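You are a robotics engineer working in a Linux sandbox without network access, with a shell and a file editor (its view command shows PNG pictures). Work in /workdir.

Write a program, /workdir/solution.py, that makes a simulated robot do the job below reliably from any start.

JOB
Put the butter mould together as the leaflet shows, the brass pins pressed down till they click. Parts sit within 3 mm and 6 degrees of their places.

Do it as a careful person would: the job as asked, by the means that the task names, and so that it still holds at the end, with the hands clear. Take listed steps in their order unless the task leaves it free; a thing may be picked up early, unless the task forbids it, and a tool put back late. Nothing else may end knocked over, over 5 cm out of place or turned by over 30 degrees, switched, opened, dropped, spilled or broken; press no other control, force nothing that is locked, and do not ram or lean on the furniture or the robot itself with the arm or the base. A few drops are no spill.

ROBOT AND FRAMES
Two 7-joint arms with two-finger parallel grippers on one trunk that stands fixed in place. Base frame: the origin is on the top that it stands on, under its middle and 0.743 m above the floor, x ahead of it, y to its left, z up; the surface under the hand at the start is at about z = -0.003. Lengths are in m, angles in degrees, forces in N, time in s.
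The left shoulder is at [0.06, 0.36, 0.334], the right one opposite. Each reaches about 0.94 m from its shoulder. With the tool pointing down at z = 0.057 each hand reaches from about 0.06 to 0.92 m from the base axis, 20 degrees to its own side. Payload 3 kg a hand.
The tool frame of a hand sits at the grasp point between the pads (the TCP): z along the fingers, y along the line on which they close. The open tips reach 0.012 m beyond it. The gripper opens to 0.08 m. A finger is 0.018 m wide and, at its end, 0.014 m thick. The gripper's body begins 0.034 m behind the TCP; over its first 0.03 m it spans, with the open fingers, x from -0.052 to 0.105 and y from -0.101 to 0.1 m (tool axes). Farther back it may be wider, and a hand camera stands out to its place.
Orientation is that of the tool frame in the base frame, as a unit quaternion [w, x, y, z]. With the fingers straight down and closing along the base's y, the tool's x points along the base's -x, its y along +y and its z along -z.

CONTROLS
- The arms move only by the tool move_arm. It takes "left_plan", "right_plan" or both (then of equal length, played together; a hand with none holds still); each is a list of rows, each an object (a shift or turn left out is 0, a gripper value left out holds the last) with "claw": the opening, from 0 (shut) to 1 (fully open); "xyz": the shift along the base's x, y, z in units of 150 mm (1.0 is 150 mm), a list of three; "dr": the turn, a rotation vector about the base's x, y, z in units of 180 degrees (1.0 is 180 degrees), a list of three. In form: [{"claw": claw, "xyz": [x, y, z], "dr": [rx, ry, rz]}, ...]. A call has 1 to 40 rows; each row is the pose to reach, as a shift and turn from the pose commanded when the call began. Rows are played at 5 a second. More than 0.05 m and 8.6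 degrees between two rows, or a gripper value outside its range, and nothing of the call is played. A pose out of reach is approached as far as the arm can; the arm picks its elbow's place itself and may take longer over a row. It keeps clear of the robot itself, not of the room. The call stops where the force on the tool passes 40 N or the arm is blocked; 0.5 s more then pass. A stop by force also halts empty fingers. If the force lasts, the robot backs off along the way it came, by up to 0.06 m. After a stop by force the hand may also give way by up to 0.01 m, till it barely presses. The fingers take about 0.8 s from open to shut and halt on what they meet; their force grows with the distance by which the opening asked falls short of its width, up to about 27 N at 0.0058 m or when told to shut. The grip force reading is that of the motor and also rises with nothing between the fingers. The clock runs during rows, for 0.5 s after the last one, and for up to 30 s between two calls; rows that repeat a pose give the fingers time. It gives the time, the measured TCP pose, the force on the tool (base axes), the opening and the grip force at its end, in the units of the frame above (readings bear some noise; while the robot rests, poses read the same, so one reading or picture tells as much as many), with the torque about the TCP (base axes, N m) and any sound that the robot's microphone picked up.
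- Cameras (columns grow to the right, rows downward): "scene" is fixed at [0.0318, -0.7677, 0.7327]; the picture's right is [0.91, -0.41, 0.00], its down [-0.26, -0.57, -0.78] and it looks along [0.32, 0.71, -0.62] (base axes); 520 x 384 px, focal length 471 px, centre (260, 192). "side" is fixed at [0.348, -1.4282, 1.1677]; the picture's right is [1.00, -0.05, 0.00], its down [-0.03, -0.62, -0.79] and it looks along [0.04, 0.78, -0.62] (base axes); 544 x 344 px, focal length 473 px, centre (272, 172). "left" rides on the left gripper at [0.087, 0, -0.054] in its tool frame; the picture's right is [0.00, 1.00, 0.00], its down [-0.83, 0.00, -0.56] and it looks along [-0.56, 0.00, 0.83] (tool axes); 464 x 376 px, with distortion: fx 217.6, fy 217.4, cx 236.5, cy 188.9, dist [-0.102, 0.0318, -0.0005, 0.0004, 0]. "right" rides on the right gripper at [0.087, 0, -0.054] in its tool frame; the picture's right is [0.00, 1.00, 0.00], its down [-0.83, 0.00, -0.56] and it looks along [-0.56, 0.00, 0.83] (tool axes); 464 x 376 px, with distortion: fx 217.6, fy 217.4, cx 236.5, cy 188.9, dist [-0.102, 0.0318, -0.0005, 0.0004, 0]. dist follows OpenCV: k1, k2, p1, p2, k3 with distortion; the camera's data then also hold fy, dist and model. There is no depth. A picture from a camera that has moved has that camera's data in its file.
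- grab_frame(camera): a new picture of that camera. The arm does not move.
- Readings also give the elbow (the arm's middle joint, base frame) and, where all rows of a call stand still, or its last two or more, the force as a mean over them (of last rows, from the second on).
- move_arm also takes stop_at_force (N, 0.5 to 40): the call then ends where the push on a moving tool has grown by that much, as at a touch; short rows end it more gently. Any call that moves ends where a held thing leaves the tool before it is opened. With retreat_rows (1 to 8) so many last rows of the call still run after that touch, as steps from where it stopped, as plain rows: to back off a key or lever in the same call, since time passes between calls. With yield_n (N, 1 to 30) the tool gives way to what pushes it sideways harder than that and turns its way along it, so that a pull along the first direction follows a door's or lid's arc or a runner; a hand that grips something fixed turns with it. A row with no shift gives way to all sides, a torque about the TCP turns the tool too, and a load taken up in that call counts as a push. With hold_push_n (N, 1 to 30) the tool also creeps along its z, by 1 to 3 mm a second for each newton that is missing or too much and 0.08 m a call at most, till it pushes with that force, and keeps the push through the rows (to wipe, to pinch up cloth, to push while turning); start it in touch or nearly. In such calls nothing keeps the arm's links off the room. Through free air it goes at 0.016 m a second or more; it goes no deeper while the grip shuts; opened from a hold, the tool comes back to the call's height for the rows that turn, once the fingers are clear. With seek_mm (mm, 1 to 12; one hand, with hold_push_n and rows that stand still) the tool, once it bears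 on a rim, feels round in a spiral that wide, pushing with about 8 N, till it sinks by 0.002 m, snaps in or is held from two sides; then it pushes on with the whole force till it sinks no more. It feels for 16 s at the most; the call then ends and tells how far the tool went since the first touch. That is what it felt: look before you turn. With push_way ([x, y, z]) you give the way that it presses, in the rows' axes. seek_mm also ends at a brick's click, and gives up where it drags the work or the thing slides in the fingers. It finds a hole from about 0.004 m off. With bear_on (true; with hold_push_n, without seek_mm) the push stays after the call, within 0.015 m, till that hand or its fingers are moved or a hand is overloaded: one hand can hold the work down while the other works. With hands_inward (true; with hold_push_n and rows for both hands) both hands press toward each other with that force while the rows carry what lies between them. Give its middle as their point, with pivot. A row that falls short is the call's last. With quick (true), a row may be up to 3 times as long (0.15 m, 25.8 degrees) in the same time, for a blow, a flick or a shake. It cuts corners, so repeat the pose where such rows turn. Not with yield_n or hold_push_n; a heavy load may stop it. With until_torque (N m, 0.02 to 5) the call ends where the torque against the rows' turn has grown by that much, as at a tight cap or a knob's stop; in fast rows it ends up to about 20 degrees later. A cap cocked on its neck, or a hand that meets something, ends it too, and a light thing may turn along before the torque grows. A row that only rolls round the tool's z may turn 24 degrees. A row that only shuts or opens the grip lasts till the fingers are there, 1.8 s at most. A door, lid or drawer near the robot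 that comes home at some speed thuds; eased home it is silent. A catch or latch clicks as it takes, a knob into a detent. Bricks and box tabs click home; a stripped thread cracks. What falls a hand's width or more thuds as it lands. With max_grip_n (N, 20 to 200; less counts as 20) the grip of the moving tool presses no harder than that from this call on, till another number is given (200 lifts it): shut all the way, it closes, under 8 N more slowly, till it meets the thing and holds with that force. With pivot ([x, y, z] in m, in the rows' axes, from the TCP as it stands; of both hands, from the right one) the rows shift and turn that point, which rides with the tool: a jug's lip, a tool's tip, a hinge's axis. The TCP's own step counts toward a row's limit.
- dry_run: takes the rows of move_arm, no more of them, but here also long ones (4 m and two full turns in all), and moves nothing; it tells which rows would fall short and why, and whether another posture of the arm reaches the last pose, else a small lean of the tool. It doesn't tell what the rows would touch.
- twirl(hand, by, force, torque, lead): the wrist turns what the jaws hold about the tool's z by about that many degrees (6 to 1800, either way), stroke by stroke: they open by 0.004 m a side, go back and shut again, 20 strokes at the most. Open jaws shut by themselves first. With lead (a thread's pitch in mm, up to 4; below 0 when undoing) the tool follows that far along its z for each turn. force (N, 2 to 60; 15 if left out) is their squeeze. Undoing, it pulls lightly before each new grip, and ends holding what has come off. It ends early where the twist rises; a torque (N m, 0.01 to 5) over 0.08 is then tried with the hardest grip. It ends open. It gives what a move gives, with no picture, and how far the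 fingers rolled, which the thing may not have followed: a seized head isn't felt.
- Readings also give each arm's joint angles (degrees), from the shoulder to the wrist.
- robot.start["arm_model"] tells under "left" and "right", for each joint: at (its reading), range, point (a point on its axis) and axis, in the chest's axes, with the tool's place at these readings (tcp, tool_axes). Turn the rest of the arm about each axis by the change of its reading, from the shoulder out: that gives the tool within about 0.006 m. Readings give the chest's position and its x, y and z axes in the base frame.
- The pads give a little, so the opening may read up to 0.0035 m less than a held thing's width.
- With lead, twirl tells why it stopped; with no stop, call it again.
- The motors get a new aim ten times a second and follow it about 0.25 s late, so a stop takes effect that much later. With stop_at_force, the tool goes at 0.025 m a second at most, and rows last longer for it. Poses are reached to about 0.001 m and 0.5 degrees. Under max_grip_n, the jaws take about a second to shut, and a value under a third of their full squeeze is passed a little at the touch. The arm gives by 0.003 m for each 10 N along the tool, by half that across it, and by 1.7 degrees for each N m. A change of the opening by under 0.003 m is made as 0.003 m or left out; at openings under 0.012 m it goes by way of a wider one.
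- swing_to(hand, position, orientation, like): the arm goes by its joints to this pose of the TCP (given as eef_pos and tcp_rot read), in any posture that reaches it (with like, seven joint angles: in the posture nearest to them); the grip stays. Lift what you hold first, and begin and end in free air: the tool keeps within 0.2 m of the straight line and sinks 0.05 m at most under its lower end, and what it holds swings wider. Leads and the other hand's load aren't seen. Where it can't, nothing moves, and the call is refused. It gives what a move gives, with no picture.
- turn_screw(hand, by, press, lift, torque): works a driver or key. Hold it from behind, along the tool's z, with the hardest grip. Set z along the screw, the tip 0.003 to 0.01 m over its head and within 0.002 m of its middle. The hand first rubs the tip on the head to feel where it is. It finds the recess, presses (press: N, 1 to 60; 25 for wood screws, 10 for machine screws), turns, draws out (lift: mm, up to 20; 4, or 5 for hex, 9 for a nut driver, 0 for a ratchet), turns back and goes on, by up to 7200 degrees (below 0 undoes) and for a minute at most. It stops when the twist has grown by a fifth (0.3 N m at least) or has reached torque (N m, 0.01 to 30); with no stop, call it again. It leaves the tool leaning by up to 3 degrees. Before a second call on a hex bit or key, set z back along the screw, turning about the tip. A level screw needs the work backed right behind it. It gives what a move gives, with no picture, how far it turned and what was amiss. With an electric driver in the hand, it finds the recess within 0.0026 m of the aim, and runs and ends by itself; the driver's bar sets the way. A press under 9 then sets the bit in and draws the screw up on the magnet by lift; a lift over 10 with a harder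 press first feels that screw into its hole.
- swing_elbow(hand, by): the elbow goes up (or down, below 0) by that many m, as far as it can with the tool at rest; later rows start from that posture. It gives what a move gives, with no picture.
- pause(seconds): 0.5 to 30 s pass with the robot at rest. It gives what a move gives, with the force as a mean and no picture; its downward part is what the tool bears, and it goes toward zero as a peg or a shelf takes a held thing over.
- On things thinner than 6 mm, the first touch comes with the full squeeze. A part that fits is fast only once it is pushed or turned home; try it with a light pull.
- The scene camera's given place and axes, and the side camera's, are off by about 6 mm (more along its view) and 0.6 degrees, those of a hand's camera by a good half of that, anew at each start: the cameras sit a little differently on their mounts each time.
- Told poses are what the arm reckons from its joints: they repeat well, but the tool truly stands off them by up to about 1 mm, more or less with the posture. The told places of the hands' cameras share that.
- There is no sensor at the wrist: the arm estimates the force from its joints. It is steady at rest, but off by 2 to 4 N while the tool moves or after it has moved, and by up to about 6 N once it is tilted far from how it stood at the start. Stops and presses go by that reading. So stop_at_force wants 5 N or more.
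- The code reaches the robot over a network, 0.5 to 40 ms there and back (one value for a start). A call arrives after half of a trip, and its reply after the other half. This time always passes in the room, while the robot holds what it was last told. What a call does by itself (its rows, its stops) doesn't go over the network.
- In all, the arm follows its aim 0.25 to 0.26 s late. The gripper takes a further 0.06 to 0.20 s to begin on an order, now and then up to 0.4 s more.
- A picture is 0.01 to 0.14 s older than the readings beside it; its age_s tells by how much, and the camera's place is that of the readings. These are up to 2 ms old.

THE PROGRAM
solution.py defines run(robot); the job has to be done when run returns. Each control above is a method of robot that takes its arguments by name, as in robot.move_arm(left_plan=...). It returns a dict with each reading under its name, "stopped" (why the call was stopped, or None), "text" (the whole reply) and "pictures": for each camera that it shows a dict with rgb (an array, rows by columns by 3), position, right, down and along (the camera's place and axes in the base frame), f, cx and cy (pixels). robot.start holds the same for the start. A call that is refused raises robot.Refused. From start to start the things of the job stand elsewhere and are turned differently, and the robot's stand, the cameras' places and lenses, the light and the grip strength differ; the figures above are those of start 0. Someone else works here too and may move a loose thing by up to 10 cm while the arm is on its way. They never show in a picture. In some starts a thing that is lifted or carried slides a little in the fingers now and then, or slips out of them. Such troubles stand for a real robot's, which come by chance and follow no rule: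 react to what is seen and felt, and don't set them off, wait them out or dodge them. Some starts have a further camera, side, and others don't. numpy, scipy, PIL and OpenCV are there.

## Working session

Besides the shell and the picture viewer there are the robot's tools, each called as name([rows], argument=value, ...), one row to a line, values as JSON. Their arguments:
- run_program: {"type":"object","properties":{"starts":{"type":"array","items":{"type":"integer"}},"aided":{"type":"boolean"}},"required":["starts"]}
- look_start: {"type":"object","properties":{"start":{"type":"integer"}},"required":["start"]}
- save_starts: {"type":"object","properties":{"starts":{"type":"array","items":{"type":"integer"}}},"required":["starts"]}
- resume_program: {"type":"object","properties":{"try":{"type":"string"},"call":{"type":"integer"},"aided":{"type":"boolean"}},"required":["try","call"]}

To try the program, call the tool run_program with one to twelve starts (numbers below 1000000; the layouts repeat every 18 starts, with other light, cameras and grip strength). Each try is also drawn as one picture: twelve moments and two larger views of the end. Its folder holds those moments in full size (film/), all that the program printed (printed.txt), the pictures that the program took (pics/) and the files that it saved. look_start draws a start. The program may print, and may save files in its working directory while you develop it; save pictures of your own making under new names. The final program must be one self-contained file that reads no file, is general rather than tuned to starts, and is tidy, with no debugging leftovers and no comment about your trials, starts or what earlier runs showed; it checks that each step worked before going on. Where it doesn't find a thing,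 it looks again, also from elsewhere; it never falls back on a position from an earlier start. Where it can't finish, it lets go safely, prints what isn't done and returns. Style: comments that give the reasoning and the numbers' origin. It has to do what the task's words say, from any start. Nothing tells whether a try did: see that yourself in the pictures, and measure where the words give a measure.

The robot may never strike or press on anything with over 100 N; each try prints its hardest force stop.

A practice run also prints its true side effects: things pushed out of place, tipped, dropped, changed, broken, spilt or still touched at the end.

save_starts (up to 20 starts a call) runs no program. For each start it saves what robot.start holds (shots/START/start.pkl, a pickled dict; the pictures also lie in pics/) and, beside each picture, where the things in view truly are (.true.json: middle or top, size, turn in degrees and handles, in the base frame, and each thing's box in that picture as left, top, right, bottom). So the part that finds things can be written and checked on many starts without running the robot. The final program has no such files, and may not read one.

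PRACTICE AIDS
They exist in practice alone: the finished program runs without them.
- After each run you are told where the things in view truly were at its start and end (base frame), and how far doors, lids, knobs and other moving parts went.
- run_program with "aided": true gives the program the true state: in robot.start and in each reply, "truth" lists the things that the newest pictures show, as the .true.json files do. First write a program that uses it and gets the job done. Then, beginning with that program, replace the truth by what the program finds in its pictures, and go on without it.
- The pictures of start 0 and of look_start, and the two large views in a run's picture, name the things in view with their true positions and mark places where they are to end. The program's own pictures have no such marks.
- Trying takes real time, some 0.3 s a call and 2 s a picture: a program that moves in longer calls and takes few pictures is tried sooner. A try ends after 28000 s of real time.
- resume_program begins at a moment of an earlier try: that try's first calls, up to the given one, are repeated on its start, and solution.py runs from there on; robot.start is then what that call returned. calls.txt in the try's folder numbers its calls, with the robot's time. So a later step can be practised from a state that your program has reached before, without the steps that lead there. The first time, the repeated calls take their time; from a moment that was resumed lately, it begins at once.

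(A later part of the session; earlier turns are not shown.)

```bash
cd /workdir && cat src/d_arm.py
```

```text
# ---------------------------------------------------------------------------
# The arms
# ---------------------------------------------------------------------------

CAMERA = pose((0.087, 0, -0.054)) @ turn("y", -34)  # a hand camera in its tool frame, looking along z
# The foot and the leaning pole of the stand between the arms.
STAND = joined([boxes_around([cuboid(110, 110, (0, 60)), cuboid((-110, 70), 56, (60, 115))], 5 * MM),
                capsule(np.array([0, 0, 0.11]), (-0.12, 0, 0.9), 0.03)])


def hand_solids(opening):
    """Fingers and body of a hand in its tool frame, from the gripper's data and its looks."""
    w = opening / 2 / MM
    fingers = [cuboid(width, (w * s, (w + thick) * s), z) for s in BOTH
               for width, thick, z in ((20, 15, (-10, 12)), (21, 21, (-22, -10)), (23, 27, (-36, -22)))]
    body = [cuboid(46, 204, (-60, -34)), cuboid(64, 204, (-100, -60)), cuboid((-52, -20), 44, (-80, -45)),
            cuboid((78, 107), 26, (-78, -46)), cuboid((30, 100), 24, (-125, -70))]  # camera and its rod
    return fingers, body


def hand_boxes(opening, margin=MM):
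    """The hand, with a margin round the fingers, which are aimed by eye, and thrice that round the rest."""
    fingers, body = hand_solids(opening)
    return joined([boxes_around(fingers, margin), boxes_around(body, 3 * margin)])


def spun(v, axis, angle):
    """Vectors turned about a unit axis."""
    along, angle = (v @ axis)[..., None] * axis, angle[..., None]
    return along + np.cos(angle) * (v - along) + np.sin(angle) * np.cross(axis, v)


def angle_about(axis, u, v):
    """The turn about the axis that brings u nearest to v."""
    return np.arctan2(np.cross(u, v) @ axis, (u * v).sum(-1) - (u @ axis) * (v @ axis))


def angle_giving(axis, u, v, product, branch):
    """The turn of u about the axis after which u . v equals the product (NaN if there is none)."""
    most = norm(np.cross(u, axis), axis=-1) * norm(np.cross(v, axis), axis=-1) + 1e-12
    cosine = (product - (u @ axis) * (v @ axis)) / most
    return angle_about(axis, u, v) + branch * np.arccos(np.where(abs(cosine) <= 1, cosine, np.nan))


class Chain:
    """Kinematics and bulk of one arm, from robot.start["arm_model"]. Works on stacks of postures."""

    def __init__(self, model, chest):
        self.rest, self.limits = np.radians(model["at"]), np.radians(model["range"])
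        p = self.points = apply(chest, model["point"])
        a = np.array(model["axis"]) @ chest[:3, :3].T
        a = self.axes = a / norm(a, axis=1, keepdims=True)
        self.tool = chest @ pose(model["tcp"], Rotation.from_matrix(np.transpose(model["tool_axes"])).as_matrix())
        self.shoulder = p[0]
        self.twists = np.zeros((7, 4, 4))
        self.twists[:, :3, :3], self.twists[:, :3, 3] = np.cross(np.eye(3), a[:, None]), np.cross(p, a)
        forearm = p[4] + a[4] * ((p[3] - p[4]) @ a[4])
        flange = self.tool[:3, 2]
        # Capsules 0.1 to 0.13 m thick round the links and joint housings, by carrying joint.
        links = [(0, capsule(p[0] - (0, 0, 0.33), p[0], 0.06)),
                 (0, capsule(p[1] - 0.07 * a[1], p[1] + 0.07 * a[1], 0.065)),
                 *[(0, capsule(p[0] - (0, 0, 0.14), p[0] + 0.07 * s * a[1], 0.055)) for s in BOTH],
                 (1, capsule(p[1], p[2], 0.06)),
                 (2, capsule(p[3] - 0.06 * a[3], p[3] + 0.06 * a[3], 0.06)),
                 (3, capsule(forearm, p[4], 0.06)),
                 (4, capsule(p[5] - 0.08 * a[5], p[5] + 0.08 * a[5], 0.05)),
                 (6, capsule(p[6] - 0.05 * flange, p[6] - 0.14 * flange, 0.05))]
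        self.carrier, self.links = [j for j, _ in links], joined([c for _, c in links])
        # The arm's fixed foot is 0.14 m high and wide, and longer to the rear.
        self.foot = moved(pose(p[0] * (1, 1, 0)), boxes_around([cuboid((-90, 0), 6, (0, 100))], 0.07))

    def shifts(self, q):
        """How each link has moved from the rest posture: (n, 7, 4, 4)."""
        angle = (np.atleast_2d(q) - self.rest)[..., None, None]
        D = np.eye(4) + np.sin(angle) * self.twists + (1 - np.cos(angle)) * (self.twists @ self.twists)
        for j in range(1, 7):
            D[:, j] = D[:, j - 1] @ D[:, j]
        return D

    def forward(self, q):
        return self.shifts(q)[:, 6] @ self.tool

    def inverse(self, targets):
        """Postures (n, 48, 7) for n tool poses, each with a cost: infinite if it is not possible.

        The last joint is tried every 15 degrees. The other six then follow in closed
        form, in two branches, since axes 1 to 3 meet in the shoulder and 5 and 6 in the wrist.
        """
        a, (shoulder, elbow, wrist, flange) = self.axes, self.points[[0, 3, 4, 6]]
        back = (self.tool @ inv(targets))[:, None, None]  # takes each target to the rest pose

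        def backward(v, joints):
            v = (back[..., :3, :3] @ v[..., None])[..., 0]
            for j in joints:
                v = spun(v, a[j], d[j])
            return v

        across = np.cross((0, 0, 1), targets[:, None, None, :3, 3] - shoulder)
        across /= norm(across, axis=-1, keepdims=True)  # axes 4 and 6 of an upright arm
        d = {6: angle_about(a[6], backward(across, ()), a[5]) + np.radians(np.arange(0, 360, 15))[:, None]}
        reach = spun(backward(shoulder, ()) + back[..., :3, 3] - flange, a[6], d[6]) + flange - wrist
        fore, upper = wrist - elbow, shoulder - elbow
        bend = -np.sign(angle_about(a[3], fore, upper))
        d[3] = angle_giving(a[3], fore, upper, (fore @ fore + upper @ upper - (reach ** 2).sum(-1)) / 2, bend)
        folded = spun(upper, a[3], -d[3]) - fore
        d[5] = angle_giving(a[5], reach, a[4], folded @ a[4], np.array(BOTH))
        d[4] = angle_about(a[4], spun(reach, a[5], d[5]), folded)
        first, second = (backward(axis, (6, 5, 4, 3)) for axis in a[:2])
        d[2] = (angle_giving(a[2], first, a[1], 0, 1) + self.rest[2] + np.pi / 2) % np.pi - np.pi / 2 - self.rest[2]
        d[1] = angle_about(a[1], spun(first, a[2], d[2]), a[0])
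        d[0] = angle_about(a[0], spun(spun(second, a[2], d[2]), a[1], d[1]), a[1])
        q = self.rest + np.stack(np.broadcast_arrays(*(d[j] for j in range(7))), -1)
        centre = self.limits.mean(1)
        q = (q - centre + np.pi) % (2 * np.pi) - np.pi + centre
        spare = np.degrees(np.minimum(q - self.limits[:, 0], self.limits[:, 1] - q).min(-1))
        lean = np.degrees(np.arccos(np.clip(backward(across, (6, 5, 4)) @ a[3], -1, 1)))
        # An upright elbow, untwisted links and room to the joints' limits cost least.
        cost = (lean / 30) ** 2 + abs(q[..., 2]) / 4 + q[..., 4] ** 2 + np.maximum(0, 12 - spare) / 6
        cost = np.where((spare > 3) & (lean < 65), cost, np.inf)
        return q.reshape(-1, 48, 7), cost.reshape(-1, 48)

    def best(self, targets):
        q, cost = self.inverse(targets)
        return q[np.arange(len(q)), cost.argmin(1)], cost.min(1)

    def boxes(self, q, on_tool):
        D = self.shifts(q)
        links = Boxes(D[:, self.carrier] @ self.links.T, self.links.size)
        return joined([links, moved(D[:, 6] @ self.tool, on_tool)])

    def room(self, q, on_tool, obstacles):
        """Clearance of each posture from the obstacles and from the arm's own column."""
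        boxes = self.boxes(q, on_tool)
        boxes.size[5:9, 3] += 0.01  # the robot places its elbow itself, so the outer links need some play
        T, size = some(boxes, 7)
        column = clearance(Boxes(inv(self.shifts(q)[:, :1]) @ T, size), some(self.links, 0, 4))
        return np.minimum(clearance(some(boxes, 5), obstacles), column - 0.005)


@cache
def grasps(shape):
    """Ways to hold a part: tool poses in its frame, their widths and costs, and which are deep and central.

    The fingers come through any face of the grip box, 24 mm deep (a pad's length) or
    till 2 mm short of the far face. Best is upright and in the middle; where that
    leaves no room, the hand shifts along the part or tilts about the line it closes on.
    """
    middle, size = shape.grip.mean(0), np.ptp(shape.grip, axis=0)
    found = []
    for axes in Rotation.create_group("O").as_matrix():
        length, width, height = abs(size @ axes)
        if width > 0.07:
            continue
        shifts = (0,) if length < 0.05 else np.linspace(-1, 1, 3 if length < 0.1 else 5) * (length / 2 - 0.02)
        depths = min(0.024, height - 0.002) * np.array([1] if shape.is_round else [1, 0.6])
        for spin, shift, depth, tilt in itertools.product((0, 30, 60) if shape.is_round else (0,), shifts, depths,
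                                                          (0, 14, -14, 27, -27, 40, -40, 55, -55)):
            # Tilted, a corner of the 20 mm wide tip reaches deepest.
            reach = 0.012 * np.cos(np.radians(tilt)) + 0.01 * np.sin(np.radians(abs(tilt)))
            tool = pose(middle, axes) @ pose((shift, 0, depth - reach - height / 2)) @ turn("y", tilt)
            aside = abs(shift) / 0.02 + (depth < depths[0])
            found.append((turn("z", spin) @ tool, width, abs(tilt) / 20 + aside, aside == 0))
    return [np.array(column) for column in zip(*found)]


def touches(*tilts):
    """Tool poses that set the shut fingertips on the origin (tilted, their lower edge), and their costs."""
    ways = list(itertools.product(range(0, 360, 15), sorted({s * tilt for tilt in tilts for s in BOTH})))
    tools = [turn("z", yaw) @ DOWN @ turn("y", tilt) @ pose((0.007 * np.sign(tilt), 0, -0.012)) for yaw, tilt in ways]
    return np.array(tools), abs(np.array(ways)[:, 1]) / 10


class Arm:
    """One arm's controls. All arms share `readings`, the robot's latest reply."""

    def __init__(self, robot, hand, readings):
        self.robot, self.hand, self.readings = robot, hand, readings
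        chest = pose(readings["chest position"], np.transpose(readings["chest axes"]))
        self.chain = Chain(readings["arm_model"][hand], chest)
        self.mount = Frame(None, pose(), play(3, 0.35))  # how its camera sits off the told pose
        self.parked = False
        self.failures = []  # tool poses that it could not get to
        self.clicked = False

    @property
    def T(self):
        w, x, y, z = self.readings[self.hand + "_tcp_rot"]
        return pose(self.readings[self.hand + "_eef_pos"], Rotation.from_quat([x, y, z, w]).as_matrix())

    @property
    def joints(self):
        return np.radians(self.readings[self.hand + "_joint angles"])

    @property
    def opening(self):
        return self.readings[self.hand + "_gripper_width"]

    @property
    def force(self):
        return np.array(self.readings[self.hand + "_wrist_force"])

    @property
    def boxes(self):
        hand = hand_boxes(self.opening, 0)
        T, size = some(self.chain.boxes(self.joints, hand), 0, len(self.chain.carrier))
        return joined([Boxes(T[0], size), moved(self.T, hand)])  # the told pose is more exact than the model's

    def failure(self, target, why):
        """A setback to raise; the pose is remembered, so that the next plan is another."""
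        self.failures.append(target)
        return Setback(f"the {self.hand} arm {why}")

    def aversion(self, targets):
        """Extra cost of tool poses over or under a failed one, fading out at 6 cm or about 35 degrees."""
        cost = np.zeros(len(targets))
        for gap in (targets - T for T in self.failures):
            cost += 12 * np.maximum(1 - norm(gap[:, :2, 3], axis=1) / 0.06 - norm(gap[:, :3, :3], axis=(1, 2)) / 0.85, 0)
        return cost

    def play(self, rows, **options):
        reply = self.robot.move_arm(**{self.hand + "_plan": rows}, **options)
        self.readings.update(reply)
        self.clicked |= any(sound in str(reply.get("heard")) for sound in ("snap", "click"))

    def rows_to(self, target, step):
        shift, twist = (target - self.T)[:3, 3], to_vector(target @ inv(self.T))[3:]
        count = min(40, 1 + int(max(norm(shift) / step, np.degrees(norm(twist)) / 6)))
        return [{"xyz": (shift * t / 0.15).tolist(), "dr": (twist * t / np.pi).tolist()}
                for t in np.arange(1, count + 1) / count]

    def rehearse(self, target):
        """Make sure that the robot's own guard and joint limits allow a straight move."""
        if "fall short" in self.robot.dry_run(**{self.hand + "_plan": self.rows_to(target, 0.015)})["text"]:
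            raise self.failure(target, "cannot reach down")

    def move(self, target, step=0.03, **options):
        """A straight move of the tool, `step` a row."""
        self.play(self.rows_to(target, step), **options)

    def set_opening(self, width):
        self.play([{"claw": min(1.0, float(width) / 0.08)}])

    def swing(self, goal, on_tool, obstacles):
        """Go to a posture by a free way."""
        self.parked = False
        for q in self.route(goal, on_tool, obstacles):
            T = self.chain.forward(q)[0]
            x, y, z, w = Rotation.from_matrix(T[:3, :3]).as_quat().tolist()
            try:
                self.readings.update(self.robot.swing_to(hand=self.hand, position=T[:3, 3].tolist(),
                                                         orientation=[w, x, y, z], like=np.degrees(q).tolist()))
            except self.robot.Refused:
                # Then the same way in straight pieces, which cut its arcs by under 1 cm.
                pieces = np.linspace(self.joints, q, 2 + int(abs(q - self.joints).sum() / 0.3))
                for piece in self.chain.forward(pieces[1:]):
                    self.move(piece)
                    if self.readings["stopped"]:
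                        break
            if self.readings["stopped"] or differs(self.T, T, 0.01, 5):
                raise self.failure(T, "did not get through")

    def bearing(self, point):
        x, y = (point - self.chain.shoulder)[:2]
        return np.degrees(np.arctan2(y, x))

    def out(self, bearing, radius, height):
        """A frame at this bearing and distance from the shoulder, with x pointing outward."""
        return pose(self.chain.shoulder * (1, 1, 0)) @ turn("z", bearing) @ pose((radius, 0, height))

    def route(self, goal, on_tool, obstacles):
        """Postures to swing through: straight in the joints if that is free.

        Else a tree of ways grows from each end towards high postures till the two meet.
        """
        chain = self.chain

        def free_part(a, b):
            """How far the straight way from a to b is free; it keeps a third back from what blocks it."""
            q = np.linspace(a, b, 3 + int(abs(b - a).max() / 0.05))
            blocked = chain.room(q, on_tool, obstacles) < margin
            return q[blocked.argmax() * 2 // 3] if blocked.any() else b

        def grow(tree, target):
            way = min(tree, key=lambda way: norm((way[-1] - target) * (1, 1, 1, 1, 0.5, 0.5, 0.3)))
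            tree.append(way + [free_part(way[-1], target)])
            return tree[-1]

        def targets():
            yield goal
            attitudes = [turn("z", -self.bearing(T[:3, 3])) @ pose(axes=T[:3, :3])
                         for T in chain.forward([self.joints, goal])]
            draws = np.random.default_rng(0).uniform((-140, 0.22, 0.25, 0), (140, 0.6, 0.85, 360), (400, 4))
            q, cost = chain.best(np.array([self.out(*place) @ turn("z", spin) @ attitude
                                           for *place, spin in draws for attitude in attitudes]))
            slews = np.linspace(self.joints[0], goal[0], 7)  # also each end's posture, turned at the shoulder
            q = np.vstack([q[cost < 2]] + [np.r_[slew, end[1:]] for slew in slews for end in (self.joints, goal)])
            q = q[chain.room(q, on_tool, obstacles) > margin]
            yield from q[np.argsort(norm(q - self.joints, axis=1) ** 2 + norm(q - goal, axis=1) ** 2)]

        # 2 cm of room if that can be had. An elbow next to a wall has less.
        for margin in np.minimum((0.02, 0.006), chain.room([self.joints, goal], on_tool, obstacles).min()) - MM:
            trees = [[[self.joints]], [[goal]]]
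            for target, order in zip(targets(), itertools.cycle(BOTH)):
                first, second = trees[::order]
                tip = grow(first, target)[-1]
                if grow(second, tip)[-1] is tip:
                    way, legs = trees[0][-1] + trees[1][-1][-2::-1], []
                    while len(way) > 1:  # skip the corners that can be cut
                        skip = next((k for k in range(len(way) - 1, 1, -1) if free_part(way[0], way[k]) is way[k]), 1)
                        legs, way = legs + self.legs(way[0], way[skip]), way[skip:]
                    return legs
        raise self.failure(chain.forward(goal)[0], "has no free way")

    def legs(self, a, b):
        """A way cut into legs well inside swing_to's limits on straying and sinking, lest it choose another."""
        path = self.chain.forward(np.linspace(a, b, 15))[:, :3, 3]
        if (norm(path - np.linspace(path[0], path[-1], 15), axis=1).max() < 0.15
                and path[:, 2].min() > path[[0, -1], 2].min() - 0.035):
            return [b]
        return self.legs(a, (a + b) / 2) + self.legs((a + b) / 2, b)
```

```bash
cd /workdir && sed -n 1,350p src/e_job.py
```

```text
# ---------------------------------------------------------------------------
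# The job
# ---------------------------------------------------------------------------

HOVER = 0.12  # straight moves begin this far over a grip or seat: more than a pin's length
SPARE = 0.016  # the fingers open this much wider than the part
TOUCH = 8  # N; twice the error of the force reading
CATCH = 0.006  # a pin meets its catch this far from home
PRESS = 31  # N; a push fit takes up to about 25, and the force reading may be off by 6
# Where to try a seat, in mm along and across the pads; the slots catch a part about 1 mm each way.
PECKS = [(0, 0), (0.3, 0), (-1.5, 0), (1.5, 0), (-3, 0), (3, 0), (0, -1.5), (0, 1.5)]
# A part that touches down within so many mm of home is in (6 if not listed). On its slot's
# rim the block or a side stops at least 3.5 mm short, a pin on its catch 6 and beside its hole 14.
HOME = {BLOCK: 2.5, SIDE: 2.2, PIN: 10.5}
DETOUR = 5  # setting a part down to grip it anew costs as much as the most awkward direct grasp
# In the table's frame: its top, and the walls' beams 2 cm behind it and 8 cm to its left.
ROOM = boxes_around([cuboid(3000, 3000, (-100, 0)), cuboid((435, 900), 3000, (0, 2000)),
                     cuboid(3000, (765, 1200), (0, 2000))])

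# One carry: who takes which part how, and where on which support it goes; postures are those at HOVER.
Carry = namedtuple("Carry", "cost arm part grasp width start support spot end")
# The part stays in its slot and serves to drag what it sits in to the spot.
Drag = namedtuple("Drag", "cost arm part grasp width start spot")
# The shut fingertips, set on the part or behind it, slide it by the shift.
Nudge = namedtuple("Nudge", "cost arm part tool start shift on_top")


def is_at(part, seat):
    """The job allows 3 mm and 6 degrees; a little of that is left for the error of measuring."""
    return any(not differs(seat @ E, part.local, 2.5 * MM, 5) for E in equal_turns(part.shape))


class Job:
    def __init__(self, robot):
        self.robot, readings = robot, dict(robot.start)
        self.arms = self.left, self.right = [Arm(robot, hand, readings) for hand in ("left", "right")]
        self.feet = joined([STAND] + [arm.chain.foot for arm in self.arms])
        self.scene = Scene()
        self.room = None  # boxes in the table's frame, once that is found
        self.base = None
        self.doubtful = {}  # things that have to be looked for before going on, and where
        self.origins = {}  # for each part that was taken: the parent, pose and freedom that it had
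        self.seated = []
        self.unpressed = []  # pins that stand on their catch

    # -- getting about ------------------------------------------------------

    def other(self, arm):
        return self.left if arm is self.right else self.right

    def load(self, arm):
        return next((thing for thing in self.scene.things if thing.parent is arm), None)

    def on_tool(self, arm):
        part = self.load(arm)
        return joined([hand_boxes(arm.opening)] + ([moved(part.local, part.shape.boxes)] if part else []))

    def obstacles(self, arm, other_links=None, without=None):
        """All that the arm could hit. Of the other arm, which can make way, maybe only the first links."""
        # The robot's own guard keeps a hand about 1 cm off the other arm and over 3 cm off the feet.
        groups = [STAND, grown(some(self.other(arm).boxes, 0, other_links), 0.01)]
        groups += [grown(each.chain.foot, 0.035) for each in self.arms]
        groups += [grown(some(self.other(arm).boxes, 0, 1), 0.018)]  # its shoulder, however that is turned
        groups += [thing.boxes for thing in self.scene.things if thing.parent is not arm and thing is not without]
        return joined(groups + ([moved(self.scene.table.T, self.room)] if self.room else []))

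    def rate(self, arm, targets, obstacles):
        """Postures for these tool poses, and their costs; 4 cm of room are wanted."""
        q, cost = arm.chain.best(targets)
        possible = np.isfinite(cost)
        room = arm.chain.room(q[possible], self.on_tool(arm), obstacles)
        cost[possible] += np.where(room > 0, 150 * np.maximum(0.04 - room, 0), np.inf)
        cost[possible] += abs(q[possible] - arm.joints).max(1) / 4
        return np.nan_to_num(q), cost + arm.aversion(targets)

    def swing(self, arm, goal):
        arm.swing(goal, self.on_tool(arm), self.obstacles(arm))

    def park(self, arm, keep_clear):
        """Hold the hand high, away from the table's middle and the other arm, the shoulder turned off these boxes."""
        outward = np.sign(arm.chain.shoulder[1])
        reaches = ((0.45, 0.45), (0.45, 0.55), (0.33, 0.55), (0.3, 0.75), (0.27, 0.85))  # radius and height
        places = itertools.product(range(-70, 141, 10), reaches)
        targets = np.array([arm.out(bearing * outward, *place) @ DOWN for bearing, place in places])
        q, cost = self.rate(arm, targets, joined([self.obstacles(arm), grown(keep_clear, 0.025)]))
        for point, distance in ((self.scene.table.T[:3, 3], 0.5), (self.other(arm).chain.shoulder, 0.85)):
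            cost += 15 * np.maximum(distance - norm(targets[:, :2, 3] - point[:2], axis=1), 0)
        cost += abs(q[:, 0]) / 2 - 300 * clearance(some(arm.chain.boxes(q, self.on_tool(arm)), 1, 5), keep_clear, 0.04)
        if np.isinf(cost.min()):
            raise Setback(f"the {arm.hand} arm cannot make way")
        self.swing(arm, q[cost.argmin()])
        arm.parked = True

    def travel(self, arm, goal):
        """Swing to a posture, after the other arm has made way for that and for going down from there."""
        other, (T, size) = self.other(arm), arm.chain.boxes(goal, self.on_tool(arm))
        wanted = joined([Boxes(raised(T[0], -depth), size) for depth in (0, HOVER)])
        if not other.parked or clearance(moved(pose()[None], some(other.boxes, 1)), wanted)[0] < 0.03:
            self.park(other, wanted)
        self.swing(arm, goal)

    # -- looking ------------------------------------------------------------

    def picture(self, arm):
        arm.readings.update(self.robot.pause(seconds=0.5))  # pictures lag the readings, so come to rest first
        picture = self.robot.grab_frame(camera=arm.hand)["pictures"][arm.hand]
        return View(picture, arm.mount, joined([self.feet, self.left.boxes, self.right.boxes]))

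    def look_at(self, point, distance, arms, slant=0, heading=None):
        """A picture of the point by the best placed of the arms; the heading counts from its bearing."""
        ways = np.array(list(itertools.product(range(-180, 180, 15), (0, 12, 24, 36, 48), (1, 1.25))))
        penalty = abs(ways[:, 1] - slant) / 15 + 4 * (ways[:, 2] - 1)
        if heading is not None:
            penalty += abs((ways[:, 0] - heading + 180) % 360 - 180) / 30
        options = []
        for arm in arms:
            targets = [pose(point) @ turn("z", arm.bearing(point) + yaw) @ turn("y", -lean) @ DOWN
                       @ pose((0, 0, -distance * farther)) @ inv(CAMERA) for yaw, lean, farther in ways]
            q, cost = self.rate(arm, np.array(targets), self.obstacles(arm, 1))
            options += zip(cost + penalty, q, itertools.repeat(arm))
        cost, q, arm = min(options, key=lambda option: option[0])
        if np.isfinite(cost):
            with suppress(Setback):  # the callers make do with fewer pictures
                self.travel(arm, q)
                return [self.picture(arm)]
        return []

    def overview(self, heading=None):
        """Four pictures along the table; from 0.42 m each shows about 0.8 x 0.5 m."""
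        stations = ((self.right, -0.45), (self.right, -0.1), (self.left, 0.4), (self.left, 0.1))
        views = []
        for arm, y in stations:
            point = apply(self.scene.table.T, (0, y, 0))
            views += self.look_at(point, 0.42, [arm], 0, heading) or self.look_at(point, 0.42, self.arms, 0, heading)
        return views

    def survey(self, attempt):
        """Find the table and all things, and calibrate the cameras on them."""
        scene, right = self.scene, self.right
        for arm in self.arms:
            arm.move(raised(arm.T, max(0.42 - arm.T[2, 3], 0)))  # well above the leaflet
        views = [self.picture(arm) for arm in self.arms]
        # Till the walls are known only the right arm swings, drawn in over the table.
        bearing = np.clip(right.bearing(right.T[:3, 3]), -40, 40)
        for heading in np.array([90, 35, -30]) + 10 * attempt:
            target = right.out(bearing, 0.36, 0.45) @ turn("z", heading - bearing) @ turn("y", 10) @ DOWN
            q, cost = self.rate(right, target[None], self.obstacles(right))
            if np.isfinite(cost[0]):
                self.swing(right, q[0])
                views.append(self.picture(right))
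        scene.things = []
        fill = scene.find_table(views)
        note('table', fill, to_vector(scene.table.T))  #DEV
        if fill < 0.15:
            raise Setback("the table was not found")
        centre = scene.table.T[:3, 3]

        def discover(shape, freedom, enough):
            thing = Thing(shape, scene.table, pose(), freedom)
            scene.things += [thing] + [Thing(part, thing, slot, SLOTTED) for part, slot in RACKS.get(shape, ())]
            match = scene.find(thing, views, centre, TABLE[1] / 2)
            note('discover', thing, match, np.round([r[0] for r in scene.results], 2))  #DEV
            if match < enough:
                raise Setback(f"the {shape.name} was not found")
            thing.freedom, thing.home = LYING, thing.local
            return thing

        # Till the things are known, keep above the tallest of them, the leaflet.
        self.room = joined([ROOM, boxes_around([cuboid(*TABLE / MM, (0, 270))])])
        views += self.overview(None if attempt == 0 else 120 * attempt)
        scene.find_table(views)
        leaflet = discover(LEAFLET, LYING + play((0, 0, 2), 0), 0.15)  # its top does not show against the wall
        self.room = joined([ROOM, boxes_around([cuboid(*TABLE / MM, (0, 115))])])  # the next tallest are the pins
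        note('table', to_vector(scene.table.T))  #DEV
        self.base = discover(BASE, LYING + play((0, 0, 10), 0), SURE)
        for arm, heading in itertools.product(self.arms, (-70, 70)):
            views += self.look_at(self.base.middle, 0.27, [arm], 24, heading)
        unknowns = [scene.table, self.left.mount, self.right.mount]
        scene.adjust(views, unknowns + [self.base], (12, 8, 5, 3, 2))
        scene.adjust(views, [leaflet], (12, 8, 5, 3))
        for shape in (LONG_DRAINER, SHORT_DRAINER, PRESSER, BLOCK, YOKE, YOKE):
            discover(shape, LYING, SEEN)
        scene.things.remove(leaflet)  # its model is too rough to calibrate on
        scene.adjust(views[5:], unknowns + scene.things + views[5:], (5, 3, 2, 2))
        scene.things.append(leaflet)
        self.room = ROOM
        note('calibrated', *unknowns, *scene.things)  #DEV

    def observe(self, arm, wanted):
        """Take a picture; measure the arm's load and the wanted thing, and notice what was moved."""
        scene, view, part = self.scene, self.picture(arm), self.load(arm)
        if part:
            self.check_grip(arm)
            scene.follow(part, view)
        found = wanted is scene.table or scene.track(wanted, view)
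        for thing in scene.things:
            if thing.parent is scene.table and thing is not wanted and thing.shape is not LEAFLET:
                match, count = scene.match(scene.group(thing), [view])
                if count > 50 and match < 0.3:
                    scene.track(thing, view)
        if not found:
            raise self.doubt(wanted, Setback(f"the {wanted.shape.name} is not where it was"))
        return view

    def doubt(self, thing, setback=None):
        self.doubtful[thing] = thing.middle
        return setback

    def seek(self, thing, centre, last_round=False):
        """Look for a thing from up to six sides; if it is not there, all over the table, and closely again."""
        scene, views, before = self.scene, [], (thing.parent, thing.rest, thing.freedom)
        arms = [arm for arm in self.arms if not self.load(arm)]
        for headings, enough in (((-30, 90), 0.55), ((150, 30, -90, -150), SEEN)):
            for heading in headings:
                views += self.look_at(centre, 0.26, arms, 24, heading)
            if len(views) < 2:
                continue
            thing.put(*before)
            scene.adjust(views, [other for other in scene.things if other.parent is scene.table], (4, 2))
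            scene.adjust(views, [other for other in scene.things if other.parent not in self.arms], (2, 2))
            stays = scene.match([thing], views)[0]
            note('stays', thing, stays)  #DEV
            fitted = (thing.parent, thing.local, thing.freedom)
            match = scene.locate(thing, views, centre, 0.3) if stays < 0.55 else 0
            if match < max(stays + 0.08, enough):
                thing.put(*fitted)
            elif thing in self.seated and (thing.parent is not self.base or not is_at(thing, before[1])):
                self.seated.remove(thing)
            if max(stays, match - 0.1 * (len(views) < 3)) > enough:
                for other in scene.things:  # what has it knocked over?
                    match, count = scene.match([other], views)
                    if match < 0.3 and count > 40 * len(views) and other.shape not in (PIN, LEAFLET):
                        note('knocked', other, match, count)  #DEV
                        self.doubt(other)
                return
        if not last_round:
            scene.locate(thing, views + self.overview(), scene.table.T[:3, 3], TABLE[1] / 2)
            centre = thing.middle
            thing.put(*before)
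            return self.seek(thing, centre, True)
        if thing not in self.seated:
            raise Setback(f"the {thing.shape.name} was not found")
        print(f"Felt, but not confirmed by sight: the seat of a {thing.shape.name}.")

    # -- planning -----------------------------------------------------------

    def reach(self, arm, part, T, tools, widths):
        """For the part at T, the cost of each grasp (infinite if not possible) and its posture at HOVER."""
        around, itself = self.obstacles(arm, 1, part), moved(T, part.shape.boxes)
        obstacles = joined([around, itself])
        targets, lifts = T @ tools, np.array([raised(pose(), height) for height in (0, HOVER / 2, HOVER)])
        costs, postures = np.full(len(tools), np.inf), np.zeros((len(tools), 7))
        from_above = (targets[:, 2, 2] < 0.1) & (abs(targets[:, 2, 1]) < 0.35)
        for width in np.unique(widths.round(4)):
            hand = hand_boxes(min(width + SPARE, 0.08) if width else 0)
            index = np.flatnonzero(from_above & (widths.round(4) == width))
            index = index[clearance(moved(targets[index], hand), obstacles, MM) > 0]
            index = index[clearance(moved(targets[index], hand_boxes(width - 2 * MM)), around, MM) > 0]
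            if not len(index):
                continue
            q, cost = arm.chain.inverse((lifts @ targets[index, None]).reshape(-1, 4, 4))
            q, cost = q.reshape(len(index), 3, -1, 7), cost.reshape(len(index), 3, -1).max(1)
            for _ in range(4):  # the cheapest postures in turn, till one has room
                rows = np.flatnonzero(np.isfinite(cost.min(1)) & np.isinf(costs[index]))
                best = cost[rows].argmin(1)
                room = arm.chain.room(q[rows, :, best].reshape(-1, 7), hand, obstacles).reshape(-1, 3)
                cramped = 50 * np.maximum(0.04 - room[:, 2], 0)  # up there, only the robot and the walls are near
                costs[index[rows]] = np.where(room.min(1) > 0, cost[rows, best] + cramped, np.inf)
                postures[index[rows]], cost[rows, best] = q[rows, 2, best], np.inf
        blind = (targets @ CAMERA)[:, 2, 2] > -0.2  # a camera that looks level misses what is under the hand
        return costs + 3 * blind + arm.aversion(targets), postures

    def surroundings(self, thing):
        return joined([other.boxes for other in self.scene.things if not other.rides_on(thing)] + [self.feet])

    def free_places(self, part):
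        """Places on the table in front of the robot and 9 cm clear of all things, the handiest first."""
        places = np.array([pose((x, y, 0)) for x in np.arange(-0.3, 0.31, 0.03) for y in np.arange(-0.57, 0.58, 0.03)])
        T = self.scene.table.T @ places
        clear = clearance(moved(T, boxes_around([cuboid(0, 0, (0, 10))], 0.09)), self.surroundings(part)) > 0
        # An arm is at its best about 0.5 m from its shoulder, and of little use 0.22 m nearer or farther.
        off = np.array([norm(T[:, :2, 3] - arm.chain.shoulder[:2], axis=1) - 0.5 for arm in self.arms])
        good = clear & (T[:, 0, 3] > 0.15) & (abs(off).min(0) < 0.22)
        return places[good][norm(off, axis=0)[good].argsort()]

    def plan(self, parts, seats):
        """The cheapest carry of one of the parts to a seat, or to a spot from where that is easy.

        Where no hand has room at a part or at a seat, it is a shift of the part, its drainer or the mould.
        """
        shape, table = parts[0].shape, self.scene.table
        tools, widths, costs, plain = grasps(shape)
        if parts[0].parent in self.arms:  # only the grasp that it has will do for this carry
            part, arm = parts[0], parts[0].parent
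            tools, widths, costs = np.r_[tools, [inv(part.local)]], np.r_[widths, arm.opening], np.r_[costs, 0]
            plain = np.r_[plain, False]
            takes = {(arm, part): (np.r_[np.full(len(costs) - 1, np.inf), 0], np.zeros((len(costs), 7)))}
        else:
            takes = {(arm, part): self.reach(arm, part, part.T, tools, widths) for arm in self.arms for part in parts}
            for part in parts:
                if all(np.isinf(takes[arm, part][0].min()) for arm in self.arms):
                    if part.parent is not table and part.T[2, 2] > 0.9:
                        return self.plan_drag(part.parent, part.rest, shape)
                    if all(np.isinf(take.min()) for take, _ in takes.values()):
                        return self.plan_nudge(part)

        def puts(support, spot):
            return {arm: self.reach(arm, parts[0], support.T @ spot, tools, widths) for arm in self.arms}

        def carries(support, spot, put, extra):
            for (arm, part), (take, starts) in takes.items():
                total = costs + take + put[arm][0] + extra
                k = total.argmin()
                yield Carry(total[k], arm, part, tools[k], widths[k], starts[k], support, spot, put[arm][1][k])

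        options, seating = [], {arm: np.full(len(costs), np.inf if seats else 0) for arm in self.arms}
        for seat in seats:
            ways = [(seat @ E, puts(self.base, seat @ E)) for E in equal_turns(shape)]
            if all(np.isinf(put[arm][0].min()) for _, put in ways for arm in self.arms) and len(takes) > 1:
                return self.plan_drag(self.base, seat, shape)
            for spot, put in ways:
                options += carries(self.base, spot, put, 0)
                seating = {arm: np.minimum(seating[arm], put[arm][0]) for arm in self.arms}
        upright = all(part.T[2, 2] > 0.9 for part in parts) and shape is not PIN
        rests = [rest @ E for rest in resting_poses(shape)[:1 if upright else None]
                 for E in equal_turns(shape)[:1 if shape is PIN or abs(rest[2, 2]) > 0.9 else None]]
        useful = plain | np.isfinite([take for take, _ in takes.values()] + list(seating.values())).any(0)
        widths, places, stops = np.where(useful, widths, np.nan), self.free_places(parts[0]), []
        for count in range(5):
            if not len(places) or any(option.cost < DETOUR + 2 + count * (0 if upright else DETOUR) for option in options):
                break
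            spots = [places[0] @ turn("z", yaw) @ rest for rest in rests for yaw in range(0, 360, 60)]
            stops += [(spot, puts(table, spot)) for spot in spots]
            places = places[norm(places - places[0], axis=(1, 2)) > 0.12]
            onward = seating  # for each arm and grasp, the least cost from there to a seat
            for _ in range(3):  # turning a part over can take that many stops
                extras = [DETOUR + min((costs + put[arm][0] + onward[arm]).min() for arm in self.arms) for _, put in stops]
                for (_, put), extra in zip(stops, extras):
                    onward = {arm: np.minimum(onward[arm], put[arm][0] + extra) for arm in self.arms}
            for (spot, put), extra in zip(stops, extras):
                options += carries(table, spot, put, extra)
        if all(np.isinf(option.cost) for option in options):
            raise Setback(f"no way was found to bring the {shape.name} to its seat")
        return min(options, key=lambda option: option.cost)

    def plan_drag(self, support, slot, shape):
        """A drag of a drainer or the mould, by a part that sits in it, that makes room for a hand at the slot.

        It stays within 4 cm and 24 degrees of where it was found: the job allows 5 cm and 30.
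        """
```

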